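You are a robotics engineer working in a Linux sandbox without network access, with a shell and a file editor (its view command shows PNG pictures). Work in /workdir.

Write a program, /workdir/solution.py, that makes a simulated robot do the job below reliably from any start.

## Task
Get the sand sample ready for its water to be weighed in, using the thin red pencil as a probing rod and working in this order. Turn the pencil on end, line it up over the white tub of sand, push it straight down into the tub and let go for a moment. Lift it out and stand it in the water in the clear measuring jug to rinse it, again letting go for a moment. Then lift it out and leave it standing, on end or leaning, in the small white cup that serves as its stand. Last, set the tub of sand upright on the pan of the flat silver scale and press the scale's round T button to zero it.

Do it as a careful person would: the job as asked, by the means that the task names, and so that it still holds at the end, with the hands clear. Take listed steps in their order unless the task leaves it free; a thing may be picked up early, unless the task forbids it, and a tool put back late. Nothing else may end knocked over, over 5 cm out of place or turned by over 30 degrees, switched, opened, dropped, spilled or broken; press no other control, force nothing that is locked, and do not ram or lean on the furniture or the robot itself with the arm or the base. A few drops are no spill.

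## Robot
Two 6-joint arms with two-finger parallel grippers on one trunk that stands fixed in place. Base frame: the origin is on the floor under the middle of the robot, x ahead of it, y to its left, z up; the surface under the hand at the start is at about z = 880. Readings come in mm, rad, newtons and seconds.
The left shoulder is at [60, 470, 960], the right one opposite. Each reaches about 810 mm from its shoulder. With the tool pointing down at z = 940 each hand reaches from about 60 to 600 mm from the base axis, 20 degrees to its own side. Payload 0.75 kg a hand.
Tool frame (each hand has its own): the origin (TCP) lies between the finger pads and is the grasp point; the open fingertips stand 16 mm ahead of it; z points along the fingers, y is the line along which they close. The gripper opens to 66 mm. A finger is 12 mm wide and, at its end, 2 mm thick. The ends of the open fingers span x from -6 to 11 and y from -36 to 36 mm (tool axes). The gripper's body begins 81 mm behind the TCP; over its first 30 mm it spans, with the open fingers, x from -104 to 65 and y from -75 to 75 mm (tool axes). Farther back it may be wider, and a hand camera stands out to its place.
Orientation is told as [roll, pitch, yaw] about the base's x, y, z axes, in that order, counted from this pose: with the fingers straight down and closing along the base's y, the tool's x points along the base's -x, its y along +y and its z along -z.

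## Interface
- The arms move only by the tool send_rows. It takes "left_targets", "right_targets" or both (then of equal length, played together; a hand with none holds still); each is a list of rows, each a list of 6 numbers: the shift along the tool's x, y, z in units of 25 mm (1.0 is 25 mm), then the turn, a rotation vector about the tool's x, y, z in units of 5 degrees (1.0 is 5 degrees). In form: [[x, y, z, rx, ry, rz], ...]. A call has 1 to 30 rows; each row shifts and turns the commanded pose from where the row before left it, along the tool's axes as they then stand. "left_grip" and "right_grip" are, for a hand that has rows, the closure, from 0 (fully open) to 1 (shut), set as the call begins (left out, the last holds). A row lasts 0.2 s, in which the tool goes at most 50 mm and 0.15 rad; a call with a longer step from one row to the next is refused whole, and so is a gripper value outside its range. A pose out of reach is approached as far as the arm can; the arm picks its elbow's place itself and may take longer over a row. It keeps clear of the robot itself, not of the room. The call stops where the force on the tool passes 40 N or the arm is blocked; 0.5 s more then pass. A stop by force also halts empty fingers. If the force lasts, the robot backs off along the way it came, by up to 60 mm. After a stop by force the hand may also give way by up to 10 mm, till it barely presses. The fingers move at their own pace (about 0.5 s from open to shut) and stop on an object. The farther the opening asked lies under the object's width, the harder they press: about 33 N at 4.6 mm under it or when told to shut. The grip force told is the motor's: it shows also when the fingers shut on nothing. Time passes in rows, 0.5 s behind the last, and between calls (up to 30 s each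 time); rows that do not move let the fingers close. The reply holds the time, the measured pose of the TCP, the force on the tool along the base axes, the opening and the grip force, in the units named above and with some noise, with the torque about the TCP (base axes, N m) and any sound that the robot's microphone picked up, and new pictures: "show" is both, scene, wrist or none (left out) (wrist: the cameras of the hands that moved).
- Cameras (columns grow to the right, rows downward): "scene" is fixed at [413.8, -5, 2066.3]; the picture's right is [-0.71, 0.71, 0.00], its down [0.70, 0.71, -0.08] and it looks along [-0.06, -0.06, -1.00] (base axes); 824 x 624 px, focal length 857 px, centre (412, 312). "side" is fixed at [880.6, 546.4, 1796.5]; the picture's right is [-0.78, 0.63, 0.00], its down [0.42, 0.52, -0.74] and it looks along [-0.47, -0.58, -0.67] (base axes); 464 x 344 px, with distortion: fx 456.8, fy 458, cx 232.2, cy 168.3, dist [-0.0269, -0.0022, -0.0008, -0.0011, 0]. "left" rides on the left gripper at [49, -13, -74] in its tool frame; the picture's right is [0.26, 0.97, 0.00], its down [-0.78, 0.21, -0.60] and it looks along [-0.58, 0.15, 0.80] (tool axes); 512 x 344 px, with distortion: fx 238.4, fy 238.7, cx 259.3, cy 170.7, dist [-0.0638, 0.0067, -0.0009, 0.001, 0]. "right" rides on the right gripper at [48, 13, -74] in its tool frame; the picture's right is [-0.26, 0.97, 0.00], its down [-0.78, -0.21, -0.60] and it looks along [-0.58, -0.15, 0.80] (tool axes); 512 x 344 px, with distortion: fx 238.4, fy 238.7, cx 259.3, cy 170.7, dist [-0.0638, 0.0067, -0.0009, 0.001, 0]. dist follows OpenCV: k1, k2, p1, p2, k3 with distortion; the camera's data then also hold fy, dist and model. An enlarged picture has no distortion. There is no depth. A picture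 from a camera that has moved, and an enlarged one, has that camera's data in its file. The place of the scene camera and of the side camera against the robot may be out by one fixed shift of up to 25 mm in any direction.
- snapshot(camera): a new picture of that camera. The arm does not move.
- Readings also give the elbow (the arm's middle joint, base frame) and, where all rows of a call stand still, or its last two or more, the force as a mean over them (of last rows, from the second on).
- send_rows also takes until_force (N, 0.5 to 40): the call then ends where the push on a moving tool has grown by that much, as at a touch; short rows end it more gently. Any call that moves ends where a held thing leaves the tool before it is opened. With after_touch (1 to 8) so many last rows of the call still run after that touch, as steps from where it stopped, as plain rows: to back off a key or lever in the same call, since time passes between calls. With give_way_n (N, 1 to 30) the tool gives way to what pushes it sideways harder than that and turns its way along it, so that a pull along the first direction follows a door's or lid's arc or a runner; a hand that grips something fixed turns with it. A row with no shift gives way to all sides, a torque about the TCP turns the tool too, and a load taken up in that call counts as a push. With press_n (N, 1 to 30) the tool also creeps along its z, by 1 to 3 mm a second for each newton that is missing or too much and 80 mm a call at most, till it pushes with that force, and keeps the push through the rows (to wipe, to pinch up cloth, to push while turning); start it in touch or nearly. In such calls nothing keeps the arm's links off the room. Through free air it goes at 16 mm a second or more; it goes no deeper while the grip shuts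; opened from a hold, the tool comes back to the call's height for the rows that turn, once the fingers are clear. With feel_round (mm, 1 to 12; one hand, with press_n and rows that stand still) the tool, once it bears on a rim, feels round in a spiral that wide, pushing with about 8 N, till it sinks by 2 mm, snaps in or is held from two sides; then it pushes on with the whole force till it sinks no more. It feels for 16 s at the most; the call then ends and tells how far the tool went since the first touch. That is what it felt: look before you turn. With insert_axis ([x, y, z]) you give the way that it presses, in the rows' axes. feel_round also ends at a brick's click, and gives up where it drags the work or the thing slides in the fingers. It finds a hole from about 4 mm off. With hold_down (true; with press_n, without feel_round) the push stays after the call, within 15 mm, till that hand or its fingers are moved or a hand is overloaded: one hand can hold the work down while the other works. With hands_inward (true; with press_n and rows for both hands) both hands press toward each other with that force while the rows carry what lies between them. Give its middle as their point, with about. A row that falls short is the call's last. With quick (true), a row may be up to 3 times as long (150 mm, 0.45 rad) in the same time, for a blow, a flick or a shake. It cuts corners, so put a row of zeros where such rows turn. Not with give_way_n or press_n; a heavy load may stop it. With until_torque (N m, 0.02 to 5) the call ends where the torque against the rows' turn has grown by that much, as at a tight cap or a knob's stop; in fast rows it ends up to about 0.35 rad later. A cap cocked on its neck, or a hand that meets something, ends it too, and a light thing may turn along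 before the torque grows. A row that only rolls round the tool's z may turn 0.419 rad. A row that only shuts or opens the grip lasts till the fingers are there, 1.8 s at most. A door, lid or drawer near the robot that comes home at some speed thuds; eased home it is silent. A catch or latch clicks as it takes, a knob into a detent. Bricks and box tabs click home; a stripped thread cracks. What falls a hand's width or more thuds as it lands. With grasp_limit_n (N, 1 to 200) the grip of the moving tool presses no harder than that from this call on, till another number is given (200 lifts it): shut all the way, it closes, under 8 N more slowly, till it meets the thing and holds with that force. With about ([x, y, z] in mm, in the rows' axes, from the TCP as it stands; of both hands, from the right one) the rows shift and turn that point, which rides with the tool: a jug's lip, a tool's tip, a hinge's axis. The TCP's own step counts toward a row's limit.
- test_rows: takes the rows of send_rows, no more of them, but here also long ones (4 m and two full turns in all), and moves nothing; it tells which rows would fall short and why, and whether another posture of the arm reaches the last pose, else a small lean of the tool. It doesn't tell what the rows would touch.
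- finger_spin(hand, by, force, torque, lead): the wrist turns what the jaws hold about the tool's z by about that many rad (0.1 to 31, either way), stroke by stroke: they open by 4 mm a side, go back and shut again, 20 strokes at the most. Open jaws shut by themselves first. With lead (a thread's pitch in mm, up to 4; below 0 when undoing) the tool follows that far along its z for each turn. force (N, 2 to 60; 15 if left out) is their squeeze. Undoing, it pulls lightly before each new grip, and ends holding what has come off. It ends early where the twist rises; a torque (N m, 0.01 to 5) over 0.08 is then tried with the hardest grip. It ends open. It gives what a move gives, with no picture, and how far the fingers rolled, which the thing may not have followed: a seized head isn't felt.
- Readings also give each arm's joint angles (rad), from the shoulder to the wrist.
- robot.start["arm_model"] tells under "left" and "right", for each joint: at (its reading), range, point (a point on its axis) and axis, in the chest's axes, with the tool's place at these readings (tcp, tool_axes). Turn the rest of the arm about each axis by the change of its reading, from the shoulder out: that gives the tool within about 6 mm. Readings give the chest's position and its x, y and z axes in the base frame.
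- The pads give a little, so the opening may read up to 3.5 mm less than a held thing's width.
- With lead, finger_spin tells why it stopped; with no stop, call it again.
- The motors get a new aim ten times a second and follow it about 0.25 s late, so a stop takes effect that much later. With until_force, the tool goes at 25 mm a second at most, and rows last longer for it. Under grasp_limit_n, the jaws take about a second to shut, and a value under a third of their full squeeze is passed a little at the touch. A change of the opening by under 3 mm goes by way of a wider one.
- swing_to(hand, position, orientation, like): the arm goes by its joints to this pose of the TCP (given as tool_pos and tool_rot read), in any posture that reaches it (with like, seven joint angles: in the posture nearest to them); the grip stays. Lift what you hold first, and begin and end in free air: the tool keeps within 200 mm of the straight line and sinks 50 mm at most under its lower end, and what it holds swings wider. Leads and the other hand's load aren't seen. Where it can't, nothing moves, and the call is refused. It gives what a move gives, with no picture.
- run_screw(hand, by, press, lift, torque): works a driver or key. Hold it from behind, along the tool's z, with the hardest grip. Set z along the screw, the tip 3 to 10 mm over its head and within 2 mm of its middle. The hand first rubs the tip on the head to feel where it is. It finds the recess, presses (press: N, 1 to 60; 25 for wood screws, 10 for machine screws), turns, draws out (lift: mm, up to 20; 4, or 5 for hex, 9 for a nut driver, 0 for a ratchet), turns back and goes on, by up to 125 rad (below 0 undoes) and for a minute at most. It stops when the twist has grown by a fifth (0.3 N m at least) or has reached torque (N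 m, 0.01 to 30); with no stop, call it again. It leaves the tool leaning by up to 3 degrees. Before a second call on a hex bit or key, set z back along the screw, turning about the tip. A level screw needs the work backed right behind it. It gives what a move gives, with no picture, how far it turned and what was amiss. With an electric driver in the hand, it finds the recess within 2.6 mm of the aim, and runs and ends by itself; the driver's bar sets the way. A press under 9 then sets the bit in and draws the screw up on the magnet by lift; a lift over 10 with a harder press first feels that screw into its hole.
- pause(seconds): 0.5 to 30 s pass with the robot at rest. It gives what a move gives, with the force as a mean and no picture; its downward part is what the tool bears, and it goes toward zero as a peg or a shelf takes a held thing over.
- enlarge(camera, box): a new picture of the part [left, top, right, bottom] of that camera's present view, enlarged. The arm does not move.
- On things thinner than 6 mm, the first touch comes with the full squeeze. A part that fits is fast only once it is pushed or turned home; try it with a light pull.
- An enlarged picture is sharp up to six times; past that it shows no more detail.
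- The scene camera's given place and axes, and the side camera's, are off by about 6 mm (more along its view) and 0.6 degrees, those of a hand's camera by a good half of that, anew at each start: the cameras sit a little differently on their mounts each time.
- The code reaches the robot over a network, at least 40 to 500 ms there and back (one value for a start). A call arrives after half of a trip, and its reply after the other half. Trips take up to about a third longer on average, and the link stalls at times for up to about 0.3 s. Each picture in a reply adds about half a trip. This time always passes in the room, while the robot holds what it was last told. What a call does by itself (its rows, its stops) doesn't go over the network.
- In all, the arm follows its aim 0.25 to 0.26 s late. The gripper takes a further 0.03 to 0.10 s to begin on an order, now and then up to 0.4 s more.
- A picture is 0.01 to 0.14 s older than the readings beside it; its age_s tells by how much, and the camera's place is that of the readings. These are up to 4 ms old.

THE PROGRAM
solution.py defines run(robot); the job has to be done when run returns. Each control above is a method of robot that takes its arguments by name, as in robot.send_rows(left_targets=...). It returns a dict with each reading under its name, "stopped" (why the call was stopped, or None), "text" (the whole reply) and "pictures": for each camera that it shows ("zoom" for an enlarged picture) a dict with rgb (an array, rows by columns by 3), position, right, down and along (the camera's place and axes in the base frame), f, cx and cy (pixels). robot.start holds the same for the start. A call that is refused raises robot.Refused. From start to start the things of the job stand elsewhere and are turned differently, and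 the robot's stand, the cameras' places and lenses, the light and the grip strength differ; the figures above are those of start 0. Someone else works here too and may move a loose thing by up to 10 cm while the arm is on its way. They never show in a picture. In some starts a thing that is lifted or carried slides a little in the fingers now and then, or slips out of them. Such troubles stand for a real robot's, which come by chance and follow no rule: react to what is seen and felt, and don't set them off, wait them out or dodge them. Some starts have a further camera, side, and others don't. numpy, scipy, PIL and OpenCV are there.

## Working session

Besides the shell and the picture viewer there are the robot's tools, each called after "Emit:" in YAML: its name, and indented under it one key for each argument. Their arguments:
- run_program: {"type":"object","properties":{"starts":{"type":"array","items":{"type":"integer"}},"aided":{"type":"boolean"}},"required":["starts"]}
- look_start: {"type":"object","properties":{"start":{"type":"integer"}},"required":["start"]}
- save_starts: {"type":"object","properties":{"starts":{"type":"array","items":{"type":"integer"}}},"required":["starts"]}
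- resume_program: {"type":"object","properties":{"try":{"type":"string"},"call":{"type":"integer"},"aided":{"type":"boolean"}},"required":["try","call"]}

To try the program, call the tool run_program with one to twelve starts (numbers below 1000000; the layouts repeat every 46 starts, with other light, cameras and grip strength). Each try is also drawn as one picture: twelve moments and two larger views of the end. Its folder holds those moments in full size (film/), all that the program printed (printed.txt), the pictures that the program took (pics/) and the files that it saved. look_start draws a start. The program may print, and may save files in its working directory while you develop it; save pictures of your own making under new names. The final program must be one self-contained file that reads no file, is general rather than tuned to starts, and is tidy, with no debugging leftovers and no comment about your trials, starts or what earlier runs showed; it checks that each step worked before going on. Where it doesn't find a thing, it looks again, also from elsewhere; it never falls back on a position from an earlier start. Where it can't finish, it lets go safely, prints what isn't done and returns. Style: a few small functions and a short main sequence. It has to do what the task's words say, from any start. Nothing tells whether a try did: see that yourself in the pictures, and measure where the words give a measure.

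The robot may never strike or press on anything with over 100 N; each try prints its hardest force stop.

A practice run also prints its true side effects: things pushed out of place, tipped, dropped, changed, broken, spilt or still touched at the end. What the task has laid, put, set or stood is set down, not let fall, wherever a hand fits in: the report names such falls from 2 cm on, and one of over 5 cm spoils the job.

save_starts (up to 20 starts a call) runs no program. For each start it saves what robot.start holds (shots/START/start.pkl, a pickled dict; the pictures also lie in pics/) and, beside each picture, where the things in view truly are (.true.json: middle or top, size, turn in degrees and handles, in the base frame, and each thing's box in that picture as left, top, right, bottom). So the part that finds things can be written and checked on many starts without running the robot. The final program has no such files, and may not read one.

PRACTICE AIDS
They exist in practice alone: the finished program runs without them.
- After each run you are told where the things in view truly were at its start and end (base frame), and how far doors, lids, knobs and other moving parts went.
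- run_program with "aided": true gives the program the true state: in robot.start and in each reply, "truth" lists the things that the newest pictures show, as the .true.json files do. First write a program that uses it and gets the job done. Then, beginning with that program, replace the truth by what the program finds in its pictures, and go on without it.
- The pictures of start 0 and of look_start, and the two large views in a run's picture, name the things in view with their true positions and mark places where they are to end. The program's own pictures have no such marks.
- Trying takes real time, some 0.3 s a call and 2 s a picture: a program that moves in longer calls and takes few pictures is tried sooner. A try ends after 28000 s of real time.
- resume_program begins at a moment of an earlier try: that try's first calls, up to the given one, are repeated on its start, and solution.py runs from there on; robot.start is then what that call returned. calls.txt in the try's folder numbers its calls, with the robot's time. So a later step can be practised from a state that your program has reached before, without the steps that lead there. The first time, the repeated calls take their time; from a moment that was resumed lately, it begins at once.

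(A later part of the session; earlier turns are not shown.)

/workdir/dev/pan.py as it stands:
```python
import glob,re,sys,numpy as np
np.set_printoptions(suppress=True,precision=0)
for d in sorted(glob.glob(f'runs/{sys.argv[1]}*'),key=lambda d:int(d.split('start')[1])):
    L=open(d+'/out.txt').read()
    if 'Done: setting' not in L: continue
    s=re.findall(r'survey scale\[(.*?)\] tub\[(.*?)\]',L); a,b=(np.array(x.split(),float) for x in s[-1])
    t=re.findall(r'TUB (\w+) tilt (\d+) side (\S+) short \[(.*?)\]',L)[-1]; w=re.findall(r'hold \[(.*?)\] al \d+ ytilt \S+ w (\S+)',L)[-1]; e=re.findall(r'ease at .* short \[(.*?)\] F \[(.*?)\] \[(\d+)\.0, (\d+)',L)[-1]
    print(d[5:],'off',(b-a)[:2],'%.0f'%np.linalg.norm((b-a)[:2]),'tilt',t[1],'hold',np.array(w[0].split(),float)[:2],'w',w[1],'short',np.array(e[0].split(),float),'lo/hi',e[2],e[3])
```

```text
truly, at the end (base frame, mm): pencil middle [493.0, 62.0, 959.0], turned 1.0 degrees; sand tub middle [542.0, -125.0, 941.0], turned -94.0 degrees; measuring jug middle [579.0, 222.0, 952.0], turned 31.0 degrees; dosing cup middle [515.0, 64.0, 923.0], turned -96.0 degrees; kitchen scale pan top [538.0, -130.0, 898.0], turned -90.0 degrees; kitchen scale tare button middle [433.0, -195.0, 899.0], slid to -0.0 (shut 0.0, open 2.0); mixer switch middle [566.0, 460.0, 1157.0], turned to -60.0 degrees (shut -60.0, open 60.0); gauging trowel middle [330.0, -755.0, 908.0], turned -90.0 degrees; belt start button middle [554.0, -556.0, 943.0], slid to -0.0 (shut 0.0, open 4.0); marker pen middle [240.0, -230.0, 889.0], turned -90.0 degrees; belt stop button middle [554.0, -622.0, 943.0], slid to -0.0 (shut 0.0, open 4.0); mixer paddle middle [640.0, 460.0, 977.0], turned to -0.0 degrees (shut 0.0, open 360.0); belt direction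 switch middle [617.0, -556.0, 944.0], turned to -35.0 degrees (shut -35.0, open 35.0); mixing bowl middle [640.0, 460.0, 965.0], turned -90.0 degrees; belt speed switch middle [617.0, -622.0, 944.0], turned to -35.0 degrees (shut -35.0, open 35.0); mixer head middle [725.0, 460.0, 1180.0], slid to 0.0 (shut 0.0, open 170.0)
truly, parts that move: kitchen scale tare button slides from 0 (shut) to 2 (open) mm: -0 at the start, -0 to 2 on the way, -0 at the end; mixer switch turns from -60 (shut) to 60 (open) degrees: -60 at the start, -60 to -60 on the way, -60 at the end; belt start button slides from 0 (shut) to 4 (open) mm: -0 at the start, -0 to -0 on the way, -0 at the end; belt stop button slides from 0 (shut) to 4 (open) mm: -0 at the start, -0 to -0 on the way, -0 at the end; mixer paddle turns from 0 (shut) to 360 (open) degrees: -0 at the start, -0 to -0 on the way, -0 at the end; belt direction switch turns from -35 (shut) to 35 (open) degrees: -35 at the start, -35 to -35 on the way, -35 at the end; belt speed switch turns from -35 (shut) to 35 (open) degrees: -35 at the start, -35 to -35 on the way, -35 at the end; mixer head slides from 0 (shut) to 170 (open) mm: 0 at the start, 0 to 0 on the way, 0 at the end
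Done: finding the things
Done: probing the sand
Done: rinsing the pencil
Done: standing the pencil in its cup
Done: setting the tub on the scale
Done: zeroing the scale

start 153: the program ran to its end; ended at 367 s after 189 calls; force stops 0; side effects: none; picture: runs/030_start153/film.png
truly, at the start (base frame, mm): pencil middle [294.0, 217.0, 884.0], turned 72.0 degrees; sand tub middle [289.0, -8.0, 923.0], turned -29.0 degrees; measuring jug middle [526.0, 213.0, 952.0], turned -63.0 degrees; dosing cup middle [489.0, 22.0, 923.0], turned -104.0 degrees; kitchen scale pan top [572.0, -130.0, 898.0], turned -90.0 degrees; kitchen scale tare button middle [467.0, -195.0, 899.0], slid to -0.0 (shut 0.0, open 2.0); mixer switch middle [566.0, 460.0, 1157.0], turned to -60.0 degrees (shut -60.0, open 60.0); gauging trowel middle [330.0, -755.0, 908.0], turned -90.0 degrees; belt start button middle [554.0, -556.0, 943.0], slid to -0.0 (shut 0.0, open 4.0); marker pen middle [274.0, -230.0, 889.0], turned -90.0 degrees; belt stop button middle [554.0, -622.0, 943.0], slid to -0.0 (shut 0.0, open 4.0); mixer paddle middle [640.0, 460.0, 977.0], turned to -0.0 degrees (shut 0.0, open 360.0); belt direction switch middle [617.0, -556.0, 944.0], turned to -35.0 degrees (shut -35.0, open 35.0); mixing bowl middle [640.0, 460.0, 965.0], turned -90.0 degrees; belt speed switch middle [617.0, -622.0, 944.0], turned to -35.0 degrees (shut -35.0, open 35.0); mixer head middle [725.0, 460.0, 1180.0], slid to 0.0 (shut 0.0, open 170.0)
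truly, at the end (base frame, mm): pencil middle [468.0, 21.0, 959.0], turned 1.0 degrees; sand tub middle [577.0, -130.0, 941.0], turned -32.0 degrees; measuring jug middle [525.0, 213.0, 952.0], turned -62.0 degrees; dosing cup middle [490.0, 22.0, 923.0], turned -104.0 degrees; kitchen scale pan top [572.0, -130.0, 898.0], turned -90.0 degrees; kitchen scale tare button middle [467.0, -195.0, 899.0], slid to -0.0 (shut 0.0, open 2.0); gauging trowel middle [330.0, -755.0, 908.0], turned -90.0 degrees; marker pen middle [274.0, -230.0, 889.0], turned -90.0 degrees; belt start button middle [554.0, -556.0, 943.0], slid to -0.0 (shut 0.0, open 4.0); belt stop button middle [554.0, -622.0, 943.0], slid to -0.0 (shut 0.0, open 4.0); mixer paddle middle [640.0, 460.0, 977.0], turned to -0.0 degrees (shut 0.0, open 360.0); belt direction switch middle [617.0, -556.0, 944.0], turned to -35.0 degrees (shut -35.0, open 35.0); mixing bowl middle [640.0, 460.0, 965.0], turned -90.0 degrees; belt speed switch middle [617.0, -622.0, 944.0], turned to -35.0 degrees (shut -35.0, open 35.0); mixer head middle [725.0, 460.0, 1180.0], slid to 0.0 (shut 0.0, open 170.0)
truly, parts that move: kitchen scale tare button slides from 0 (shut) to 2 (open) mm: -0 at the start, -0 to 2 on the way, -0 at the end; mixer switch turns from -60 (shut) to 60 (open) degrees: -60 at the start, -60 to -60 on the way, -60 at the end; belt start button slides from 0 (shut) to 4 (open) mm: -0 at the start, -0 to -0 on the way, -0 at the end; belt stop button slides from 0 (shut) to 4 (open) mm: -0 at the start, -0 to -0 on the way, -0 at the end; mixer paddle turns from 0 (shut) to 360 (open) degrees: -0 at the start, -0 to -0 on the way, -0 at the end; belt direction switch turns from -35 (shut) to 35 (open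) degrees: -35 at the start, -35 to -35 on the way, -35 at the end; belt speed switch turns from -35 (shut) to 35 (open) degrees: -35 at the start, -35 to -35 on the way, -35 at the end; mixer head slides from 0 (shut) to 170 (open) mm: 0 at the start, 0 to 0 on the way, 0 at the end
Done: finding the things
Done: probing the sand
Done: rinsing the pencil
Done: standing the pencil in its cup
Done: setting the tub on the scale
Done: zeroing the scale

start 166: the program ran to its end; ended at 386 s after 195 calls; force stops 0; side effects: none; picture: runs/030_start166/film.png
truly, at the start (base frame, mm): pencil middle [315.0, 191.0, 884.0], turned 92.0 degrees; sand tub middle [419.0, 25.0, 923.0], turned -36.0 degrees; measuring jug middle [684.0, 170.0, 952.0], turned -63.0 degrees; dosing cup middle [538.0, 167.0, 923.0], turned -78.0 degrees; kitchen scale pan top [678.0, -92.0, 898.0], turned -90.0 degrees; kitchen scale tare button middle [573.0, -157.0, 899.0], slid to -0.0 (shut 0.0, open 2.0); mixer switch middle [616.0, 460.0, 1157.0], turned to -60.0 degrees (shut -60.0, open 60.0); gauging trowel middle [380.0, -755.0, 908.0], turned -90.0 degrees; belt start button middle [604.0, -556.0, 943.0], slid to -0.0 (shut 0.0, open 4.0); marker pen middle [380.0, -192.0, 889.0], turned -90.0 degrees; belt stop button middle [604.0, -622.0, 943.0], slid to -0.0 (shut 0.0, open 4.0); mixer paddle middle [690.0, 460.0, 977.0], turned to -0.0 degrees (shut 0.0, open 360.0); belt direction switch middle [667.0, -556.0, 944.0], turned to -35.0 degrees (shut -35.0, open 35.0); mixing bowl middle [690.0, 460.0, 965.0], turned -90.0 degrees
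truly, at the end (base frame, mm): pencil middle [517.0, 162.0, 959.0], turned 5.0 degrees; sand tub middle [664.0, -110.0, 941.0], turned -43.0 degrees; measuring jug middle [684.0, 170.0, 952.0], turned -63.0 degrees; dosing cup middle [538.0, 165.0, 923.0], turned -78.0 degrees; kitchen scale pan top [678.0, -92.0, 898.0], turned -90.0 degrees; kitchen scale tare button middle [573.0, -157.0, 899.0], slid to -0.0 (shut 0.0, open 2.0); mixer switch middle [616.0, 460.0, 1157.0], turned to -60.0 degrees (shut -60.0, open 60.0); gauging trowel middle [380.0, -755.0, 908.0], turned -90.0 degrees; marker pen middle [380.0, -192.0, 889.0], turned -90.0 degrees; belt start button middle [604.0, -556.0, 943.0], slid to -0.0 (shut 0.0, open 4.0); belt stop button middle [604.0, -622.0, 943.0], slid to -0.0 (shut 0.0, open 4.0); belt direction switch middle [667.0, -556.0, 944.0], turned to -35.0 degrees (shut -35.0, open 35.0)
truly, parts that move: kitchen scale tare button slides from 0 (shut) to 2 (open) mm: -0 at the start, -0 to 2 on the way, -0 at the end; mixer switch turns from -60 (shut) to 60 (open) degrees: -60 at the start, -60 to -60 on the way, -60 at the end; belt start button slides from 0 (shut) to 4 (open) mm: -0 at the start, -0 to -0 on the way, -0 at the end; belt stop button slides from 0 (shut) to 4 (open) mm: -0 at the start, -0 to -0 on the way, -0 at the end; mixer paddle turns from 0 (shut) to 360 (open) degrees: -0 at the start, -0 to -0 on the way, -0 at the end; belt direction switch turns from -35 (shut) to 35 (open) degrees: -35 at the start, -35 to -35 on the way, -35 at the end; mixer head slides from 0 (shut) to 170 (open) mm: 0 at the start, 0 to 0 on the way, 0 at the end; top tool chest drawer slides from 0 (shut) to 375 (open) mm: 0 at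 the start, 0 to 0 on the way, 0 at the end
Done: finding the things
Done: probing the sand
Done: rinsing the pencil
Done: standing the pencil in its cup
Done: setting the tub on the scale
Done: zeroing the scale

start 179: the program ran to its end; ended at 382 s after 190 calls; force stops 0; side effects: none; picture: runs/030_start179/film.png
truly, at the start (base frame, mm): pencil middle [418.0, 267.0, 884.0], turned -129.0 degrees; sand tub middle [465.0, -18.0, 923.0], turned 103.0 degrees; measuring jug middle [634.0, 265.0, 952.0], turned -1.0 degrees; dosing cup middle [499.0, 113.0, 923.0], turned -166.0 degrees; kitchen scale pan top [687.0, -80.0, 898.0], turned -90.0 degrees; kitchen scale tare button middle [582.0, -145.0, 899.0], slid to -0.0 (shut 0.0, open 2.0); gauging trowel middle [330.0, -705.0, 908.0], turned -90.0 degrees; belt start button middle [554.0, -506.0, 943.0], slid to -0.0 (shut 0.0, open 4.0); belt stop button middle [554.0, -572.0, 943.0], slid to -0.0 (shut 0.0, open 4.0); belt direction switch middle [617.0, -506.0, 944.0], turned to -35.0 degrees (shut -35.0, open 35.0); belt speed switch middle [617.0, -572.0, 944.0], turned to -35.0 degrees (shut -35.0, open 35.0); marker pen middle [389.0, -180.0, 889.0], turned -90.0 degrees; mixer switch middle [566.0, 510.0, 1157.0], turned to -60.0 degrees (shut -60.0, open 60.0); emergency stop middle [696.0, -506.0, 961.0], slid to 0.0 (shut 0.0, open 7.0)
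truly, at the end (base frame, mm): pencil middle [478.0, 110.0, 959.0], turned 3.0 degrees; sand tub middle [673.0, -94.0, 941.0], turned 110.0 degrees; measuring jug middle [634.0, 265.0, 952.0], turned 0.0 degrees; dosing cup middle [500.0, 112.0, 923.0], turned -166.0 degrees; kitchen scale pan top [687.0, -80.0, 898.0], turned -90.0 degrees; kitchen scale tare button middle [582.0, -145.0, 899.0], slid to -0.0 (shut 0.0, open 2.0); mixer switch middle [566.0, 510.0, 1157.0], turned to -60.0 degrees (shut -60.0, open 60.0); gauging trowel middle [330.0, -705.0, 908.0], turned -90.0 degrees; belt start button middle [554.0, -506.0, 943.0], slid to -0.0 (shut 0.0, open 4.0); belt stop button middle [554.0, -572.0, 943.0], slid to -0.0 (shut 0.0, open 4.0); belt direction switch middle [617.0, -506.0, 944.0], turned to -35.0 degrees (shut -35.0, open 35.0); mixer paddle middle [640.0, 510.0, 977.0], turned to -0.0 degrees (shut 0.0, open 360.0); marker pen middle [389.0, -180.0, 889.0], turned -90.0 degrees; belt speed switch middle [617.0, -572.0, 944.0], turned to -35.0 degrees (shut -35.0, open 35.0); mixing bowl middle [640.0, 510.0, 965.0], turned -90.0 degrees; mixer head middle [725.0, 510.0, 1180.0], slid to 0.0 (shut 0.0, open 170.0)
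truly, parts that move: kitchen scale tare button slides from 0 (shut) to 2 (open) mm: -0 at the start, -0 to 2 on the way, -0 at the end; belt start button slides from 0 (shut) to 4 (open) mm: -0 at the start, -0 to -0 on the way, -0 at the end; belt stop button slides from 0 (shut) to 4 (open) mm: -0 at the start, -0 to -0 on the way, -0 at the end; belt direction switch turns from -35 (shut) to 35 (open) degrees: -35 at the start, -35 to -35 on the way, -35 at the end; belt speed switch turns from -35 (shut) to 35 (open) degrees: -35 at the start, -35 to -35 on the way, -35 at the end; mixer switch turns from -60 (shut) to 60 (open) degrees: -60 at the start, -60 to -60 on the way, -60 at the end; emergency stop slides from 0 (shut) to 7 (open) mm: 0 at the start, 0 to 0 on the way, 0 at the end; mixer paddle turns from 0 (shut) to 360 (open) degrees: -0 at the start, -0 to -0 on the way, -0 at the end
Done: finding the things
Done: probing the sand
Done: rinsing the pencil
Done: standing the pencil in its cup
Done: setting the tub on the scale
Done: zeroing the scale

start 192: the program ran to its end; ended at 423 s after 222 calls; force stops 0; side effects: none; picture: runs/030_start192/film.png
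truly, at the start (base frame, mm): pencil middle [391.0, 273.0, 884.0], turned -137.0 degrees; sand tub middle [293.0, -39.0, 923.0], turned -91.0 degrees; measuring jug middle [610.0, 144.0, 952.0], turned -123.0 degrees; dosing cup middle [441.0, 80.0, 923.0], turned -90.0 degrees; kitchen scale pan top [579.0, -130.0, 898.0], turned -90.0 degrees; kitchen scale tare button middle [474.0, -195.0, 899.0], slid to -0.0 (shut 0.0, open 2.0); mixer switch middle [566.0, 460.0, 1157.0], turned to -60.0 degrees (shut -60.0, open 60.0); gauging trowel middle [330.0, -755.0, 908.0], turned -90.0 degrees; belt start button middle [554.0, -556.0, 943.0], slid to -0.0 (shut 0.0, open 4.0); marker pen middle [281.0, -230.0, 889.0], turned -90.0 degrees; belt stop button middle [554.0, -622.0, 943.0], slid to -0.0 (shut 0.0, open 4.0); mixer paddle middle [640.0, 460.0, 977.0], turned to -0.0 degrees (shut 0.0, open 360.0); belt direction switch middle [617.0, -556.0, 944.0], turned to -35.0 degrees (shut -35.0, open 35.0); mixing bowl middle [640.0, 460.0, 965.0], turned -90.0 degrees; belt speed switch middle [617.0, -622.0, 944.0], turned to -35.0 degrees (shut -35.0, open 35.0); mixer head middle [725.0, 460.0, 1180.0], slid to 0.0 (shut 0.0, open 170.0)
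truly, at the end (base frame, mm): pencil middle [420.0, 83.0, 959.0], turned -6.0 degrees; sand tub middle [585.0, -127.0, 941.0], turned -110.0 degrees; measuring jug middle [610.0, 144.0, 952.0], turned -123.0 degrees; dosing cup middle [442.0, 80.0, 923.0], turned -90.0 degrees; kitchen scale pan top [579.0, -130.0, 898.0], turned -90.0 degrees; kitchen scale tare button middle [474.0, -195.0, 899.0], slid to -0.0 (shut 0.0, open 2.0); gauging trowel middle [330.0, -755.0, 908.0], turned -90.0 degrees; belt start button middle [554.0, -556.0, 943.0], slid to -0.0 (shut 0.0, open 4.0); marker pen middle [281.0, -230.0, 889.0], turned -90.0 degrees; belt stop button middle [554.0, -622.0, 943.0], slid to -0.0 (shut 0.0, open 4.0); belt direction switch middle [617.0, -556.0, 944.0], turned to -35.0 degrees (shut -35.0, open 35.0); mixer paddle middle [640.0, 460.0, 977.0], turned to -0.0 degrees (shut 0.0, open 360.0); mixing bowl middle [640.0, 460.0, 965.0], turned -90.0 degrees; belt speed switch middle [617.0, -622.0, 944.0], turned to -35.0 degrees (shut -35.0, open 35.0); mixer head middle [725.0, 460.0, 1180.0], slid to 0.0 (shut 0.0, open 170.0)
truly, parts that move: kitchen scale tare button slides from 0 (shut) to 2 (open) mm: -0 at the start, -0 to 2 on the way, -0 at the end; mixer switch turns from -60 (shut) to 60 (open) degrees: -60 at the start, -60 to -60 on the way, -60 at the end; belt start button slides from 0 (shut) to 4 (open) mm: -0 at the start, -0 to -0 on the way, -0 at the end; belt stop button slides from 0 (shut) to 4 (open) mm: -0 at the start, -0 to -0 on the way, -0 at the end; mixer paddle turns from 0 (shut) to 360 (open) degrees: -0 at the start, -0 to -0 on the way, -0 at the end; belt direction switch turns from -35 (shut) to 35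 (open) degrees: -35 at the start, -35 to -35 on the way, -35 at the end; belt speed switch turns from -35 (shut) to 35 (open) degrees: -35 at the start, -35 to -35 on the way, -35 at the end; mixer head slides from 0 (shut) to 170 (open) mm: 0 at the start, 0 to 0 on the way, 0 at the end
Done: finding the things
Done: probing the sand
Done: rinsing the pencil
Done: standing the pencil in its cup
While setting the tub on the scale: the right arm stopped: stopped in row 1 (right hand): the held thing left the tool; the commanded pose is now the measured one
Done: setting the tub on the scale
Done: zeroing the scale

start 205: the program ran to its end; ended at 364 s after 195 calls; force stops 0; side effects: none; picture: runs/030_start205/film.png
truly, at the start (base frame, mm): pencil middle [424.0, 182.0, 884.0], turned 160.0 degrees; sand tub middle [364.0, -118.0, 923.0], turned 26.0 degrees; measuring jug middle [657.0, 137.0, 952.0], turned -106.0 degrees; dosing cup middle [575.0, -17.0, 923.0], turned 158.0 degrees; kitchen scale pan top [628.0, -192.0, 898.0], turned -90.0 degrees; kitchen scale tare button middle [523.0, -257.0, 899.0], slid to -0.0 (shut 0.0, open 2.0); mixer switch middle [566.0, 360.0, 1157.0], turned to -60.0 degrees (shut -60.0, open 60.0); marker pen middle [330.0, -292.0, 889.0], turned -90.0 degrees; belt start button middle [554.0, -656.0, 943.0], slid to -0.0 (shut 0.0, open 4.0); mixer paddle middle [640.0, 360.0, 977.0], turned to -0.0 degrees (shut 0.0, open 360.0); mixing bowl middle [640.0, 360.0, 965.0], turned -90.0 degrees; gauging trowel middle [330.0, -855.0, 908.0], turned -90.0 degrees; belt direction switch middle [617.0, -656.0, 944.0], turned to -35.0 degrees (shut -35.0, open 35.0); mixer head middle [725.0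, 360.0, 1180.0], slid to 0.0 (shut 0.0, open 170.0)
truly, at the end (base frame, mm): pencil middle [553.0, -19.0, 959.0], turned -5.0 degrees; sand tub middle [632.0, -190.0, 941.0], turned 31.0 degrees; measuring jug middle [657.0, 137.0, 952.0], turned -106.0 degrees; dosing cup middle [575.0, -17.0, 923.0], turned 158.0 degrees; kitchen scale pan top [628.0, -192.0, 898.0], turned -90.0 degrees; kitchen scale tare button middle [523.0, -257.0, 899.0], slid to -0.0 (shut 0.0, open 2.0); mixer switch middle [566.0, 360.0, 1157.0], turned to -60.0 degrees (shut -60.0, open 60.0); marker pen middle [330.0, -292.0, 889.0], turned -90.0 degrees; belt start button middle [554.0, -656.0, 943.0], slid to -0.0 (shut 0.0, open 4.0); gauging trowel middle [330.0, -855.0, 908.0], turned -90.0 degrees; mixer paddle middle [640.0, 360.0, 977.0], turned to -0.0 degrees (shut 0.0, open 360.0); mixing bowl middle [640.0, 360.0, 965.0], turned -90.0 degrees; belt direction switch middle [617.0, -656.0, 944.0], turned to -35.0 degrees (shut -35.0, open 35.0)
truly, parts that move: kitchen scale tare button slides from 0 (shut) to 2 (open) mm: -0 at the start, -0 to 2 on the way, -0 at the end; mixer switch turns from -60 (shut) to 60 (open) degrees: -60 at the start, -60 to -60 on the way, -60 at the end; belt start button slides from 0 (shut) to 4 (open) mm: -0 at the start, -0 to -0 on the way, -0 at the end; mixer paddle turns from 0 (shut) to 360 (open) degrees: -0 at the start, -0 to -0 on the way, -0 at the end; belt direction switch turns from -35 (shut) to 35 (open) degrees: -35 at the start, -35 to -35 on the way, -35 at the end; mixer head slides from 0 (shut) to 170 (open) mm: 0 at the start, 0 to 0 on the way, 0 at the end; top tool chest drawer slides from 0 (shut) to 375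 (open) mm: 0 at the start, 0 to 0 on the way, 0 at the end; second tool chest drawer slides from 0 (shut) to 375 (open) mm: 0 at the start, 0 to 0 on the way, 0 at the end
Done: finding the things
Done: probing the sand
Done: rinsing the pencil
Done: standing the pencil in its cup
Done: setting the tub on the scale
Done: zeroing the scale

start 218: the program ran to its end; ended at 408 s after 193 calls; force stops 0; side effects: none; picture: runs/030_start218/film.png
truly, at the start (base frame, mm): pencil middle [321.0, 102.0, 884.0], turned 61.0 degrees; sand tub middle [323.0, -115.0, 923.0], turned 115.0 degrees; measuring jug middle [604.0, 121.0, 952.0], turned 43.0 degrees; dosing cup middle [450.0, 30.0, 923.0], turned -90.0 degrees; kitchen scale pan top [588.0, -180.0, 898.0], turned -90.0 degrees; kitchen scale tare button middle [483.0, -245.0, 899.0], slid to -0.0 (shut 0.0, open 2.0); mixer switch middle [566.0, 410.0, 1157.0], turned to -60.0 degrees (shut -60.0, open 60.0); marker pen middle [290.0, -280.0, 889.0], turned -90.0 degrees; mixer paddle middle [640.0, 410.0, 977.0], turned to -0.0 degrees (shut 0.0, open 360.0); mixing bowl middle [640.0, 410.0, 965.0], turned -90.0 degrees; kitchen scale middle [570.0, -180.0, 889.0], turned -90.0 degrees; mixer head middle [725.0, 410.0, 1180.0], slid to 0.0 (shut 0.0, open 170.0)
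truly, at the end (base frame, mm): pencil middle [428.0, 34.0, 959.0], turned -9.0 degrees; sand tub middle [593.0, -180.0, 941.0], turned 112.0 degrees; measuring jug middle [604.0, 121.0, 952.0], turned 43.0 degrees; dosing cup middle [449.0, 30.0, 923.0], turned -90.0 degrees; kitchen scale pan top [588.0, -180.0, 898.0], turned -90.0 degrees; kitchen scale tare button middle [483.0, -245.0, 899.0], slid to -0.0 (shut 0.0, open 2.0); mixer switch middle [566.0, 410.0, 1157.0], turned to -60.0 degrees (shut -60.0, open 60.0); marker pen middle [290.0, -280.0, 889.0], turned -90.0 degrees; belt start button middle [554.0, -606.0, 943.0], slid to -0.0 (shut 0.0, open 4.0); gauging trowel middle [330.0, -805.0, 908.0], turned -90.0 degrees; belt stop button middle [554.0, -672.0, 943.0], slid to -0.0 (shut 0.0, open 4.0); mixer paddle middle [640.0, 410.0, 977.0], turned to -0.0 degrees (shut 0.0, open 360.0); belt direction switch middle [617.0, -606.0, 944.0], turned to -35.0 degrees (shut -35.0, open 35.0); mixing bowl middle [640.0, 410.0, 965.0], turned -90.0 degrees; belt speed switch middle [617.0, -672.0, 944.0], turned to -35.0 degrees (shut -35.0, open 35.0)
truly, parts that move: kitchen scale tare button slides from 0 (shut) to 2 (open) mm: -0 at the start, -0 to 2 on the way, -0 at the end; mixer switch turns from -60 (shut) to 60 (open) degrees: -60 at the start, -60 to -60 on the way, -60 at the end; mixer paddle turns from 0 (shut) to 360 (open) degrees: -0 at the start, -0 to -0 on the way, -0 at the end; mixer head slides from 0 (shut) to 170 (open) mm: 0 at the start, 0 to 0 on the way, 0 at the end; belt start button slides from 0 (shut) to 4 (open) mm: -0 at the start, -0 to -0 on the way, -0 at the end; belt stop button slides from 0 (shut) to 4 (open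) mm: -0 at the start, -0 to -0 on the way, -0 at the end; belt direction switch turns from -35 (shut) to 35 (open) degrees: -35 at the start, -35 to -35 on the way, -35 at the end; belt speed switch turns from -35 (shut) to 35 (open) degrees: -35 at the start, -35 to -35 on the way, -35 at the end
Done: finding the things
Done: probing the sand
Done: rinsing the pencil
Done: standing the pencil in its cup
Done: setting the tub on the scale
Done: zeroing the scale

start 231: the program ran to its end; ended at 465 s after 202 calls; force stops 0; side effects: none; picture: runs/030_start231/film.png
truly, at the start (base frame, mm): pencil middle [401.0, 220.0, 884.0], turned 76.0 degrees; sand tub middle [422.0, -81.0, 923.0], turned -57.0 degrees; measuring jug middle [615.0, 214.0, 952.0], turned -4.0 degrees; dosing cup middle [565.0, 56.0, 923.0], turned 68.0 degrees; kitchen scale pan top [678.0, -147.0, 898.0], turned -90.0 degrees; kitchen scale tare button middle [573.0, -212.0, 899.0], slid to -0.0 (shut 0.0, open 2.0); mixer switch middle [616.0, 410.0, 1157.0], turned to -60.0 degrees (shut -60.0, open 60.0); marker pen middle [380.0, -247.0, 889.0], turned -90.0 degrees; gauging trowel middle [380.0, -805.0, 908.0], turned -90.0 degrees; belt start button middle [604.0, -606.0, 943.0], slid to -0.0 (shut 0.0, open 4.0); belt stop button middle [604.0, -672.0, 943.0], slid to -0.0 (shut 0.0, open 4.0); mixer paddle middle [690.0, 410.0, 977.0], turned to -0.0 degrees (shut 0.0, open 360.0); mixing bowl middle [690.0, 410.0, 965.0], turned -90.0 degrees; belt direction switch middle [667.0, -606.0, 944.0], turned to -35.0 degrees (shut -35.0, open 35.0)
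truly, at the end (base frame, mm): pencil middle [543.0, 60.0, 959.0], turned -3.0 degrees; sand tub middle [676.0, -156.0, 941.0], turned -54.0 degrees; measuring jug middle [615.0, 214.0, 952.0], turned -4.0 degrees; dosing cup middle [565.0, 56.0, 923.0], turned 67.0 degrees; kitchen scale pan top [678.0, -147.0, 898.0], turned -90.0 degrees; kitchen scale tare button middle [573.0, -212.0, 899.0], slid to -0.0 (shut 0.0, open 2.0); mixer switch middle [616.0, 410.0, 1157.0], turned to -60.0 degrees (shut -60.0, open 60.0); marker pen middle [380.0, -247.0, 889.0], turned -90.0 degrees; gauging trowel middle [380.0, -805.0, 908.0], turned -90.0 degrees; belt start button middle [604.0, -606.0, 943.0], slid to -0.0 (shut 0.0, open 4.0); belt stop button middle [604.0, -672.0, 943.0], slid to -0.0 (shut 0.0, open 4.0)
truly, parts that move: kitchen scale tare button slides from 0 (shut) to 2 (open) mm: -0 at the start, -0 to 2 on the way, -0 at the end; mixer switch turns from -60 (shut) to 60 (open) degrees: -60 at the start, -60 to -60 on the way, -60 at the end; belt start button slides from 0 (shut) to 4 (open) mm: -0 at the start, -0 to -0 on the way, -0 at the end; belt stop button slides from 0 (shut) to 4 (open) mm: -0 at the start, -0 to -0 on the way, -0 at the end; mixer paddle turns from 0 (shut) to 360 (open) degrees: -0 at the start, -0 to -0 on the way, -0 at the end; belt direction switch turns from -35 (shut) to 35 (open) degrees: -35 at the start, -35 to -35 on the way, -35 at the end; mixer head slides from 0 (shut) to 170 (open) mm: 0 at the start, 0 to 0 on the way, 0 at the end; top tool chest drawer slides from 0 (shut) to 375 (open) mm: 0 at the start, 0 to 0 on the way, 0 at the end
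Done: finding the things
Done: probing the sand
Done: rinsing the pencil
Done: standing the pencil in its cup
Done: setting the tub on the scale
Done: zeroing the scale

start 244: the program ran to its end; ended at 395 s after 187 calls; force stops 0; side effects: none; picture: runs/030_start244/film.png
truly, at the start (base frame, mm): pencil middle [309.0, 19.0, 884.0], turned -70.0 degrees; sand tub middle [341.0, -152.0, 923.0], turned -164.0 degrees; measuring jug middle [621.0, 176.0, 952.0], turned 7.0 degrees; dosing cup middle [607.0, -26.0, 923.0], turned -102.0 degrees; kitchen scale pan top [628.0, -216.0, 898.0], turned -90.0 degrees; kitchen scale tare button middle [523.0, -281.0, 899.0], slid to -0.0 (shut 0.0, open 2.0); mixer switch middle [566.0, 410.0, 1157.0], turned to -60.0 degrees (shut -60.0, open 60.0); marker pen middle [330.0, -316.0, 889.0], turned -90.0 degrees; mixer paddle middle [640.0, 410.0, 977.0], turned to -0.0 degrees (shut 0.0, open 360.0); mixing bowl middle [640.0, 410.0, 965.0], turned -90.0 degrees; mixer head middle [725.0, 410.0, 1180.0], slid to 0.0 (shut 0.0, open 170.0)
truly, at the end (base frame, mm): pencil middle [587.0, -17.0, 959.0], turned -23.0 degrees; sand tub middle [637.0, -215.0, 941.0], turned -170.0 degrees; measuring jug middle [620.0, 176.0, 952.0], turned 7.0 degrees; dosing cup middle [606.0, -27.0, 923.0], turned -102.0 degrees; kitchen scale pan top [628.0, -216.0, 898.0], turned -90.0 degrees; kitchen scale tare button middle [523.0, -281.0, 899.0], slid to -0.0 (shut 0.0, open 2.0); mixer switch middle [566.0, 410.0, 1157.0], turned to -60.0 degrees (shut -60.0, open 60.0); marker pen middle [330.0, -316.0, 889.0], turned -90.0 degrees; belt start button middle [554.0, -606.0, 943.0], slid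 to -0.0 (shut 0.0, open 4.0); gauging trowel middle [330.0, -805.0, 908.0], turned -90.0 degrees; belt stop button middle [554.0, -672.0, 943.0], slid to -0.0 (shut 0.0, open 4.0); mixer paddle middle [640.0, 410.0, 977.0], turned to -0.0 degrees (shut 0.0, open 360.0); belt direction switch middle [617.0, -606.0, 944.0], turned to -35.0 degrees (shut -35.0, open 35.0); mixing bowl middle [640.0, 410.0, 965.0], turned -90.0 degrees; belt speed switch middle [617.0, -672.0, 944.0], turned to -35.0 degrees (shut -35.0, open 35.0)
truly, parts that move: kitchen scale tare button slides from 0 (shut) to 2 (open) mm: -0 at the start, -0 to 2 on the way, -0 at the end; mixer switch turns from -60 (shut) to 60 (open) degrees: -60 at the start, -60 to -60 on the way, -60 at the end; mixer paddle turns from 0 (shut) to 360 (open) degrees: -0 at the start, -0 to -0 on the way, -0 at the end; mixer head slides from 0 (shut) to 170 (open) mm: 0 at the start, 0 to 0 on the way, 0 at the end; belt start button slides from 0 (shut) to 4 (open) mm: -0 at the start, -0 to -0 on the way, -0 at the end; belt direction switch turns from -35 (shut) to 35 (open) degrees: -35 at the start, -35 to -35 on the way, -35 at the end; belt speed switch turns from -35 (shut) to 35 (open) degrees: -35 at the start, -35 to -35 on the way, -35 at the end; top tool chest drawer slides from 0 (shut) to 375 (open) mm: 0 at the start, 0 to 0 on the way, 0 at the end
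Done: finding the things
Done: probing the sand
Done: rinsing the pencil
Done: standing the pencil in its cup
Done: setting the tub on the scale
Done: zeroing the scale
```

```bash
cd /workdir
python3 dev/sum.py 030; python3 dev/pan.py 030
```

```text
030_start101 yaw-1 mx[-8.2 -4.7] | tub L a102 d s127 t12 w6.1 e1,1 lo884 rest31@137 e1 | jug L a60 u s159 t92 w6.4 e2,-3 lo884 rest9@-123 e2 | cup L a60 u s159 t65 w6.1 e1,-1 lo883 rest28@65 e4 | TUB right tilt 45 side 0 <162:sand tub 5> w9.2 lo894 <173:sand tub 7> w0.0 z1.00 learnmax4 nomatch2 [192 375s] end cpu 58
030_start114 yaw+0 mx[-18.6 -2.6] | tub L a78 u s141 t11 w7.0 e1,-1 lo886 rest33@122 e2 | jug L a45 u s159 t63 w6.3 e1,-1 lo886 rest9@176 e2 | cup L a60 u s159 t72 w6.7 e1,-1 lo884 rest29@-179 e2 | TUB right tilt 45 side 0 w8.2 lo896 <167:sand tub 4> w0.0 z1.00 learnmax2 nomatch0 [187 370s] end cpu 56
030_start127 yaw-1 mx[-9.2 -0.9] | tub L a78 u s141 t12 w6.7 e1,-1 lo884 rest34@136 e2 | jug L a45 u s159 t80 w6.4 e1,1 lo883 rest9@-175 e1 | cup L a60 u s159 t74 w6.1 e2,2 lo883 rest29@159 e1 | TUB right tilt 35 side 0 <161:sand tub 6> w6.4 lo895 <172:sand tub 4> w0.0 z1.00 learnmax2 nomatch0 [191 369s] end cpu 61
030_start140 yaw+3 mx[-8.7 -4.4] | tub L a90 d s140 t0 w6.4 e1,0 lo884 rest33@92 e1 | jug L a45 u s159 t81 w6.7 e1,1 lo883 rest9@138 e9 | cup L a45 u s159 t57 w6.7 <127:dosing cup 3> e0,-1 lo883 rest27@-179 e7 | TUB right tilt 21 side 0 <156:sand tub 8> w2.9 lo898 w0.0 z0.96 learnmax2 nomatch2 [186 385s] end cpu 59
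030_start153 yaw-1 mx[-8.4 -1.6] | tub L a78 u s141 t11 w6.0 e0,-0 lo884 rest33@73 e1 | jug L a45 u s159 t79 w6.8 e1,-0 lo883 rest9@-125 e2 | cup L a45 u s159 t56 w6.4 e1,-1 lo885 rest29@-179 e1 | TUB right tilt 35 side -60 <158:sand tub 4> w4.4 lo898 w0.0 z0.99 learnmax3 nomatch0 [189 367s] end cpu 60
030_start166 yaw-1 mx[-11.5 -2.3] | tub L a78 u s141 t11 w6.9 e1,-1 lo885 rest31@112 e1 | jug L a45 u s159 t48 w6.1 e1,0 lo883 rest9@-164 e2 | cup L a45 u s159 t58 w6.7 e1,-1 lo883 rest27@-175 e1 | TUB right tilt 55 side 0 <160:sand tub 9> w13.1 lo898 w0.0 z1.00 learnmax5 nomatch0 [195 385s] end cpu 55
030_start179 yaw+1 mx[-10.5 -3.4] | tub L a78 u s141 t12 w6.6 e1,-0 lo885 rest35@153 e1 | jug L a45 u s159 t81 w6.4 e1,-0 lo883 rest11@116 e2 | cup L a45 u s159 t44 w6.5 e0,-1 lo883 rest28@-177 e1 | TUB right tilt 55 side 0 <160:sand tub 7> w13.8 lo896 <171:sand tub 4> w0.0 z0.99 learnmax2 nomatch0 [190 382s] end cpu 56
030_start192 yaw+1 mx[-8.6 0.4] | tub L a78 u s141 t12 w6.6 e1,-1 lo884 rest34@137 e1 | jug L a45 u s159 t80 w6.5 e2,-1 lo885 rest9@-165 e2 | cup L a45 u s159 t56 w6.6 e1,-1 lo884 rest28@174 e1 | TUB right tilt 35 side 0 <165:sand tub 5> w6.5 
   !![167] STOP stopped in row 1 (right hand): the held thing left the tool; the commanded pose is now the measured one
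   
   !![167] ## While setting the tub on the scale: the right arm stopped: stopped in row 1 (right hand): the held thing left the too
   | TUB right tilt 35 side 0 <192:sand tub 8> w4.6 lo897 w0.0 z0.99 learnmax3 nomatch0 [222 423s] end cpu 73
030_start205 yaw+0 mx[-28. -0.5] | tub L a102 d s139 t12 w5.7 e1,1 lo884 rest32@145 e1 | jug L a45 u s159 t79 w6.3 e2,-2 lo886 rest11@170 e2 | cup L a60 u s159 t73 w6.9 e1,-0 lo886 rest27@175 e1 | TUB right tilt 35 side 0 <165:sand tub 3> w6.8 lo898 w0.3 z1.00 learnmax5 nomatch3 [195 364s] end cpu 57
030_start218 yaw+0 mx[-8.5 -2.1] | tub R a65 u s143 t24 w6.7 e1,-1 lo884 rest31@79 e1 | jug L a29 u s160 t63 w6.7 e1,1 lo885 rest9@130 e1 | cup L a45 u s159 t52 w6.5 e1,-1 lo883 rest27@171 e1 | TUB right tilt 35 side 0 <162:sand tub 4> w4.9 lo897 w0.0 z0.99 learnmax1 nomatch0 [193 407s] end cpu 62
030_start231 yaw+1 mx[-10.6 2.5] | tub L a78 u s141 t11 w6.2 e2,-1 lo884 rest33@110 e1 | jug L a45 u s159 t77 w6.4 e1,-1 lo884 rest11@109 e1 | cup L a45 u s159 t44 w6.6 e1,-2 lo885 rest27@177 e1 | TUB right tilt 45 side 0 w7.9 lo894 <182:sand tub 7> w0.2 z1.00 learnmax3 nomatch0 [202 464s] end cpu 60
030_start244 yaw+0 mx[-30.7 -1.1] | tub L a78 u s141 t11 w6.7 e1,-1 lo884 rest33@139 e1 | jug L a45 u s159 t79 w6.5 e1,2 lo883 rest11@110 e1 | cup L a45 u s159 t46 w6.2 e1,1 lo883 rest29@157 e1 | TUB right tilt 35 side 0 <157:sand tub 8> w3.9 lo896 <168:sand tub 4> w0.0 z0.99 learnmax3 nomatch1 [187 395s] end cpu 58
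030_start101 off [ 6. -4.] 7 tilt 45 hold [  9. -54.] w 9.2 short [ 3. -0. 10.] lo/hi 894 999
030_start114 off [-13.  -8.] 15 tilt 45 hold [  2. -54.] w 8.2 short [ 2.  0. 11.] lo/hi 896 991
030_start127 off [15. -0.] 15 tilt 35 hold [-13. -50.] w 6.4 short [ 4. -3.  9.] lo/hi 895 994
030_start140 off [6. 4.] 7 tilt 21 hold [-18. -50.] w 2.9 short [1. 3. 8.] lo/hi 898 984
030_start153 off [ 6. -1.] 6 tilt 35 hold [ -5. -53.] w 4.4 short [ 2. -1.  7.] lo/hi 898 986
030_start166 off [-13. -18.] 22 tilt 55 hold [ 22. -55.] w 13.1 short [ 3. -1.  8.] lo/hi 898 987
030_start179 off [-14. -15.] 21 tilt 55 hold [ 20. -55.] w 13.8 short [2. 0. 8.] lo/hi 896 992
030_start192 off [8. 2.] 9 tilt 35 hold [ -2. -54.] w 4.6 short [2. 0. 7.] lo/hi 897 989
030_start205 off [4. 2.] 5 tilt 35 hold [-12. -52.] w 6.8 short [1. 1. 7.] lo/hi 898 986
030_start218 off [6. 0.] 6 tilt 35 hold [-14. -53.] w 4.9 short [ 3. -1.  6.] lo/hi 897 987
030_start231 off [ -1. -10.] 10 tilt 45 hold [-10. -53.] w 7.9 short [ 3. -3. 12.] lo/hi 894 1002
030_start244 off [8. 1.] 9 tilt 35 hold [-13. -53.] w 3.9 short [ 3. -1.  8.] lo/hi 896 992
```

```bash
cd /workdir; grep -n "fit_pencil\|Done\|moved\|grip left 0" runs/030_start140/out.txt | sed -n 14,36p | cut -c1-170; ls runs/030_start140/v*pencil* | tr '\n' ' ' | sed 's#runs/030_start140/##g'
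```

```text
56:[71 159s]   fit_pencil 0.41 [0.36, 0.84, 0.29, 0.32] c[339.    7.1 954. ] lean 36 az 92 | err [-0.4  0.7 -0. ] true lean 33 az 92 lo 882
58:[73 164s]   grip left 0 -> 6.7 tcp [ 336.5   62.5 1014.3]
65:[80 177s]   fit_pencil 0.43 [0.64, 0.21, 0.72] c[ 540.   253.7 1124.3] lean 22 az 153 | err [-0.5 -1.2  1.3] true lean 19 az 153 lo 1042
81:[102 217s]   fit_pencil 0.56 [0.61, 0.68] c[555.1 264.4 967.8] lean 15 az 163 | err [ 6.6  6.3 -0.2] true lean 9 az 138 lo 883
82:[102 217s] ## Done: rinsing the pencil
85:[104 230s]   fit_pencil 0.53 [0.58, 0.69, 0.56] c[551.3 259.1 967.5] lean 14 az 143 | err [ 2.8  1.  -0.5] true lean 9 az 138 lo 883
89:[107 235s]   fit_pencil 0.50 [0.58, 0.69, 0.56, 0.48] c[550.8 258.6 967.8] lean 14 az 141 | err [ 2.3  0.5 -0.2] true lean 9 az 138 lo 883
91:[112 243s]   grip left 0 -> 6.7 tcp [ 526.7  266.2 1047.1]
98:[118 256s]   fit_pencil 0.38 [0.56, 0.2, 0.54] c[ 485.3   95.4 1059.1] lean 28 az 157 | err [ 0.4 -0.6  0.1] true lean 26 az 157 lo 981
107:[127 270s]    truth moved dosing cup [514.0, 67.0, 923.0] -> [515.0, 64.0, 923.0]
115:[141 295s]   fit_pencil 0.41 [0.41, 0.52] c[500.1  82.7 958.1] lean 29 az -170 | err [-2.   6.5 -0.9] true lean 27 az -179 lo 882
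116:[141 295s] ## Done: standing the pencil in its cup
126:[156 333s]    truth moved sand tub [330.0, -50.0, 923.0] -> [337.0, -47.0, 924.0]
139:[174 360s]   fit_pencil 0.21 [0.23] c[ 251.8 -212.8  884. ] lean 90 az 83 | err [-252.5 -285.8  -75. ] true lean 27 az -179 lo 882
140:[174 360s]   fit_pencil 0.48 [0.52] c[499.2  82.5 958.9] lean 29 az -170 | err [-2.9  6.4 -0.1] true lean 27 az -179 lo 882
141:[174 360s] ## Done: setting the tub on the scale
149:[186 385s] ## Done: zeroing the scale
v026_pencil0.jpg v028_pencil1.jpg v028_pencil2.jpg v034_pencil3.jpg v034_pencil4.jpg v044_pencil5.jpg v066_pencil6.jpg v068_pencil7.jpg v071_pencil8.jpg v080_pencil9.jpg v102_pencil10.jpg v104_pencil11.jpg v107_pencil12.jpg v118_pencil13.jpg v141_pencil14.jpg v174_pencil15.jpg v174_pencil16.jpg 
```

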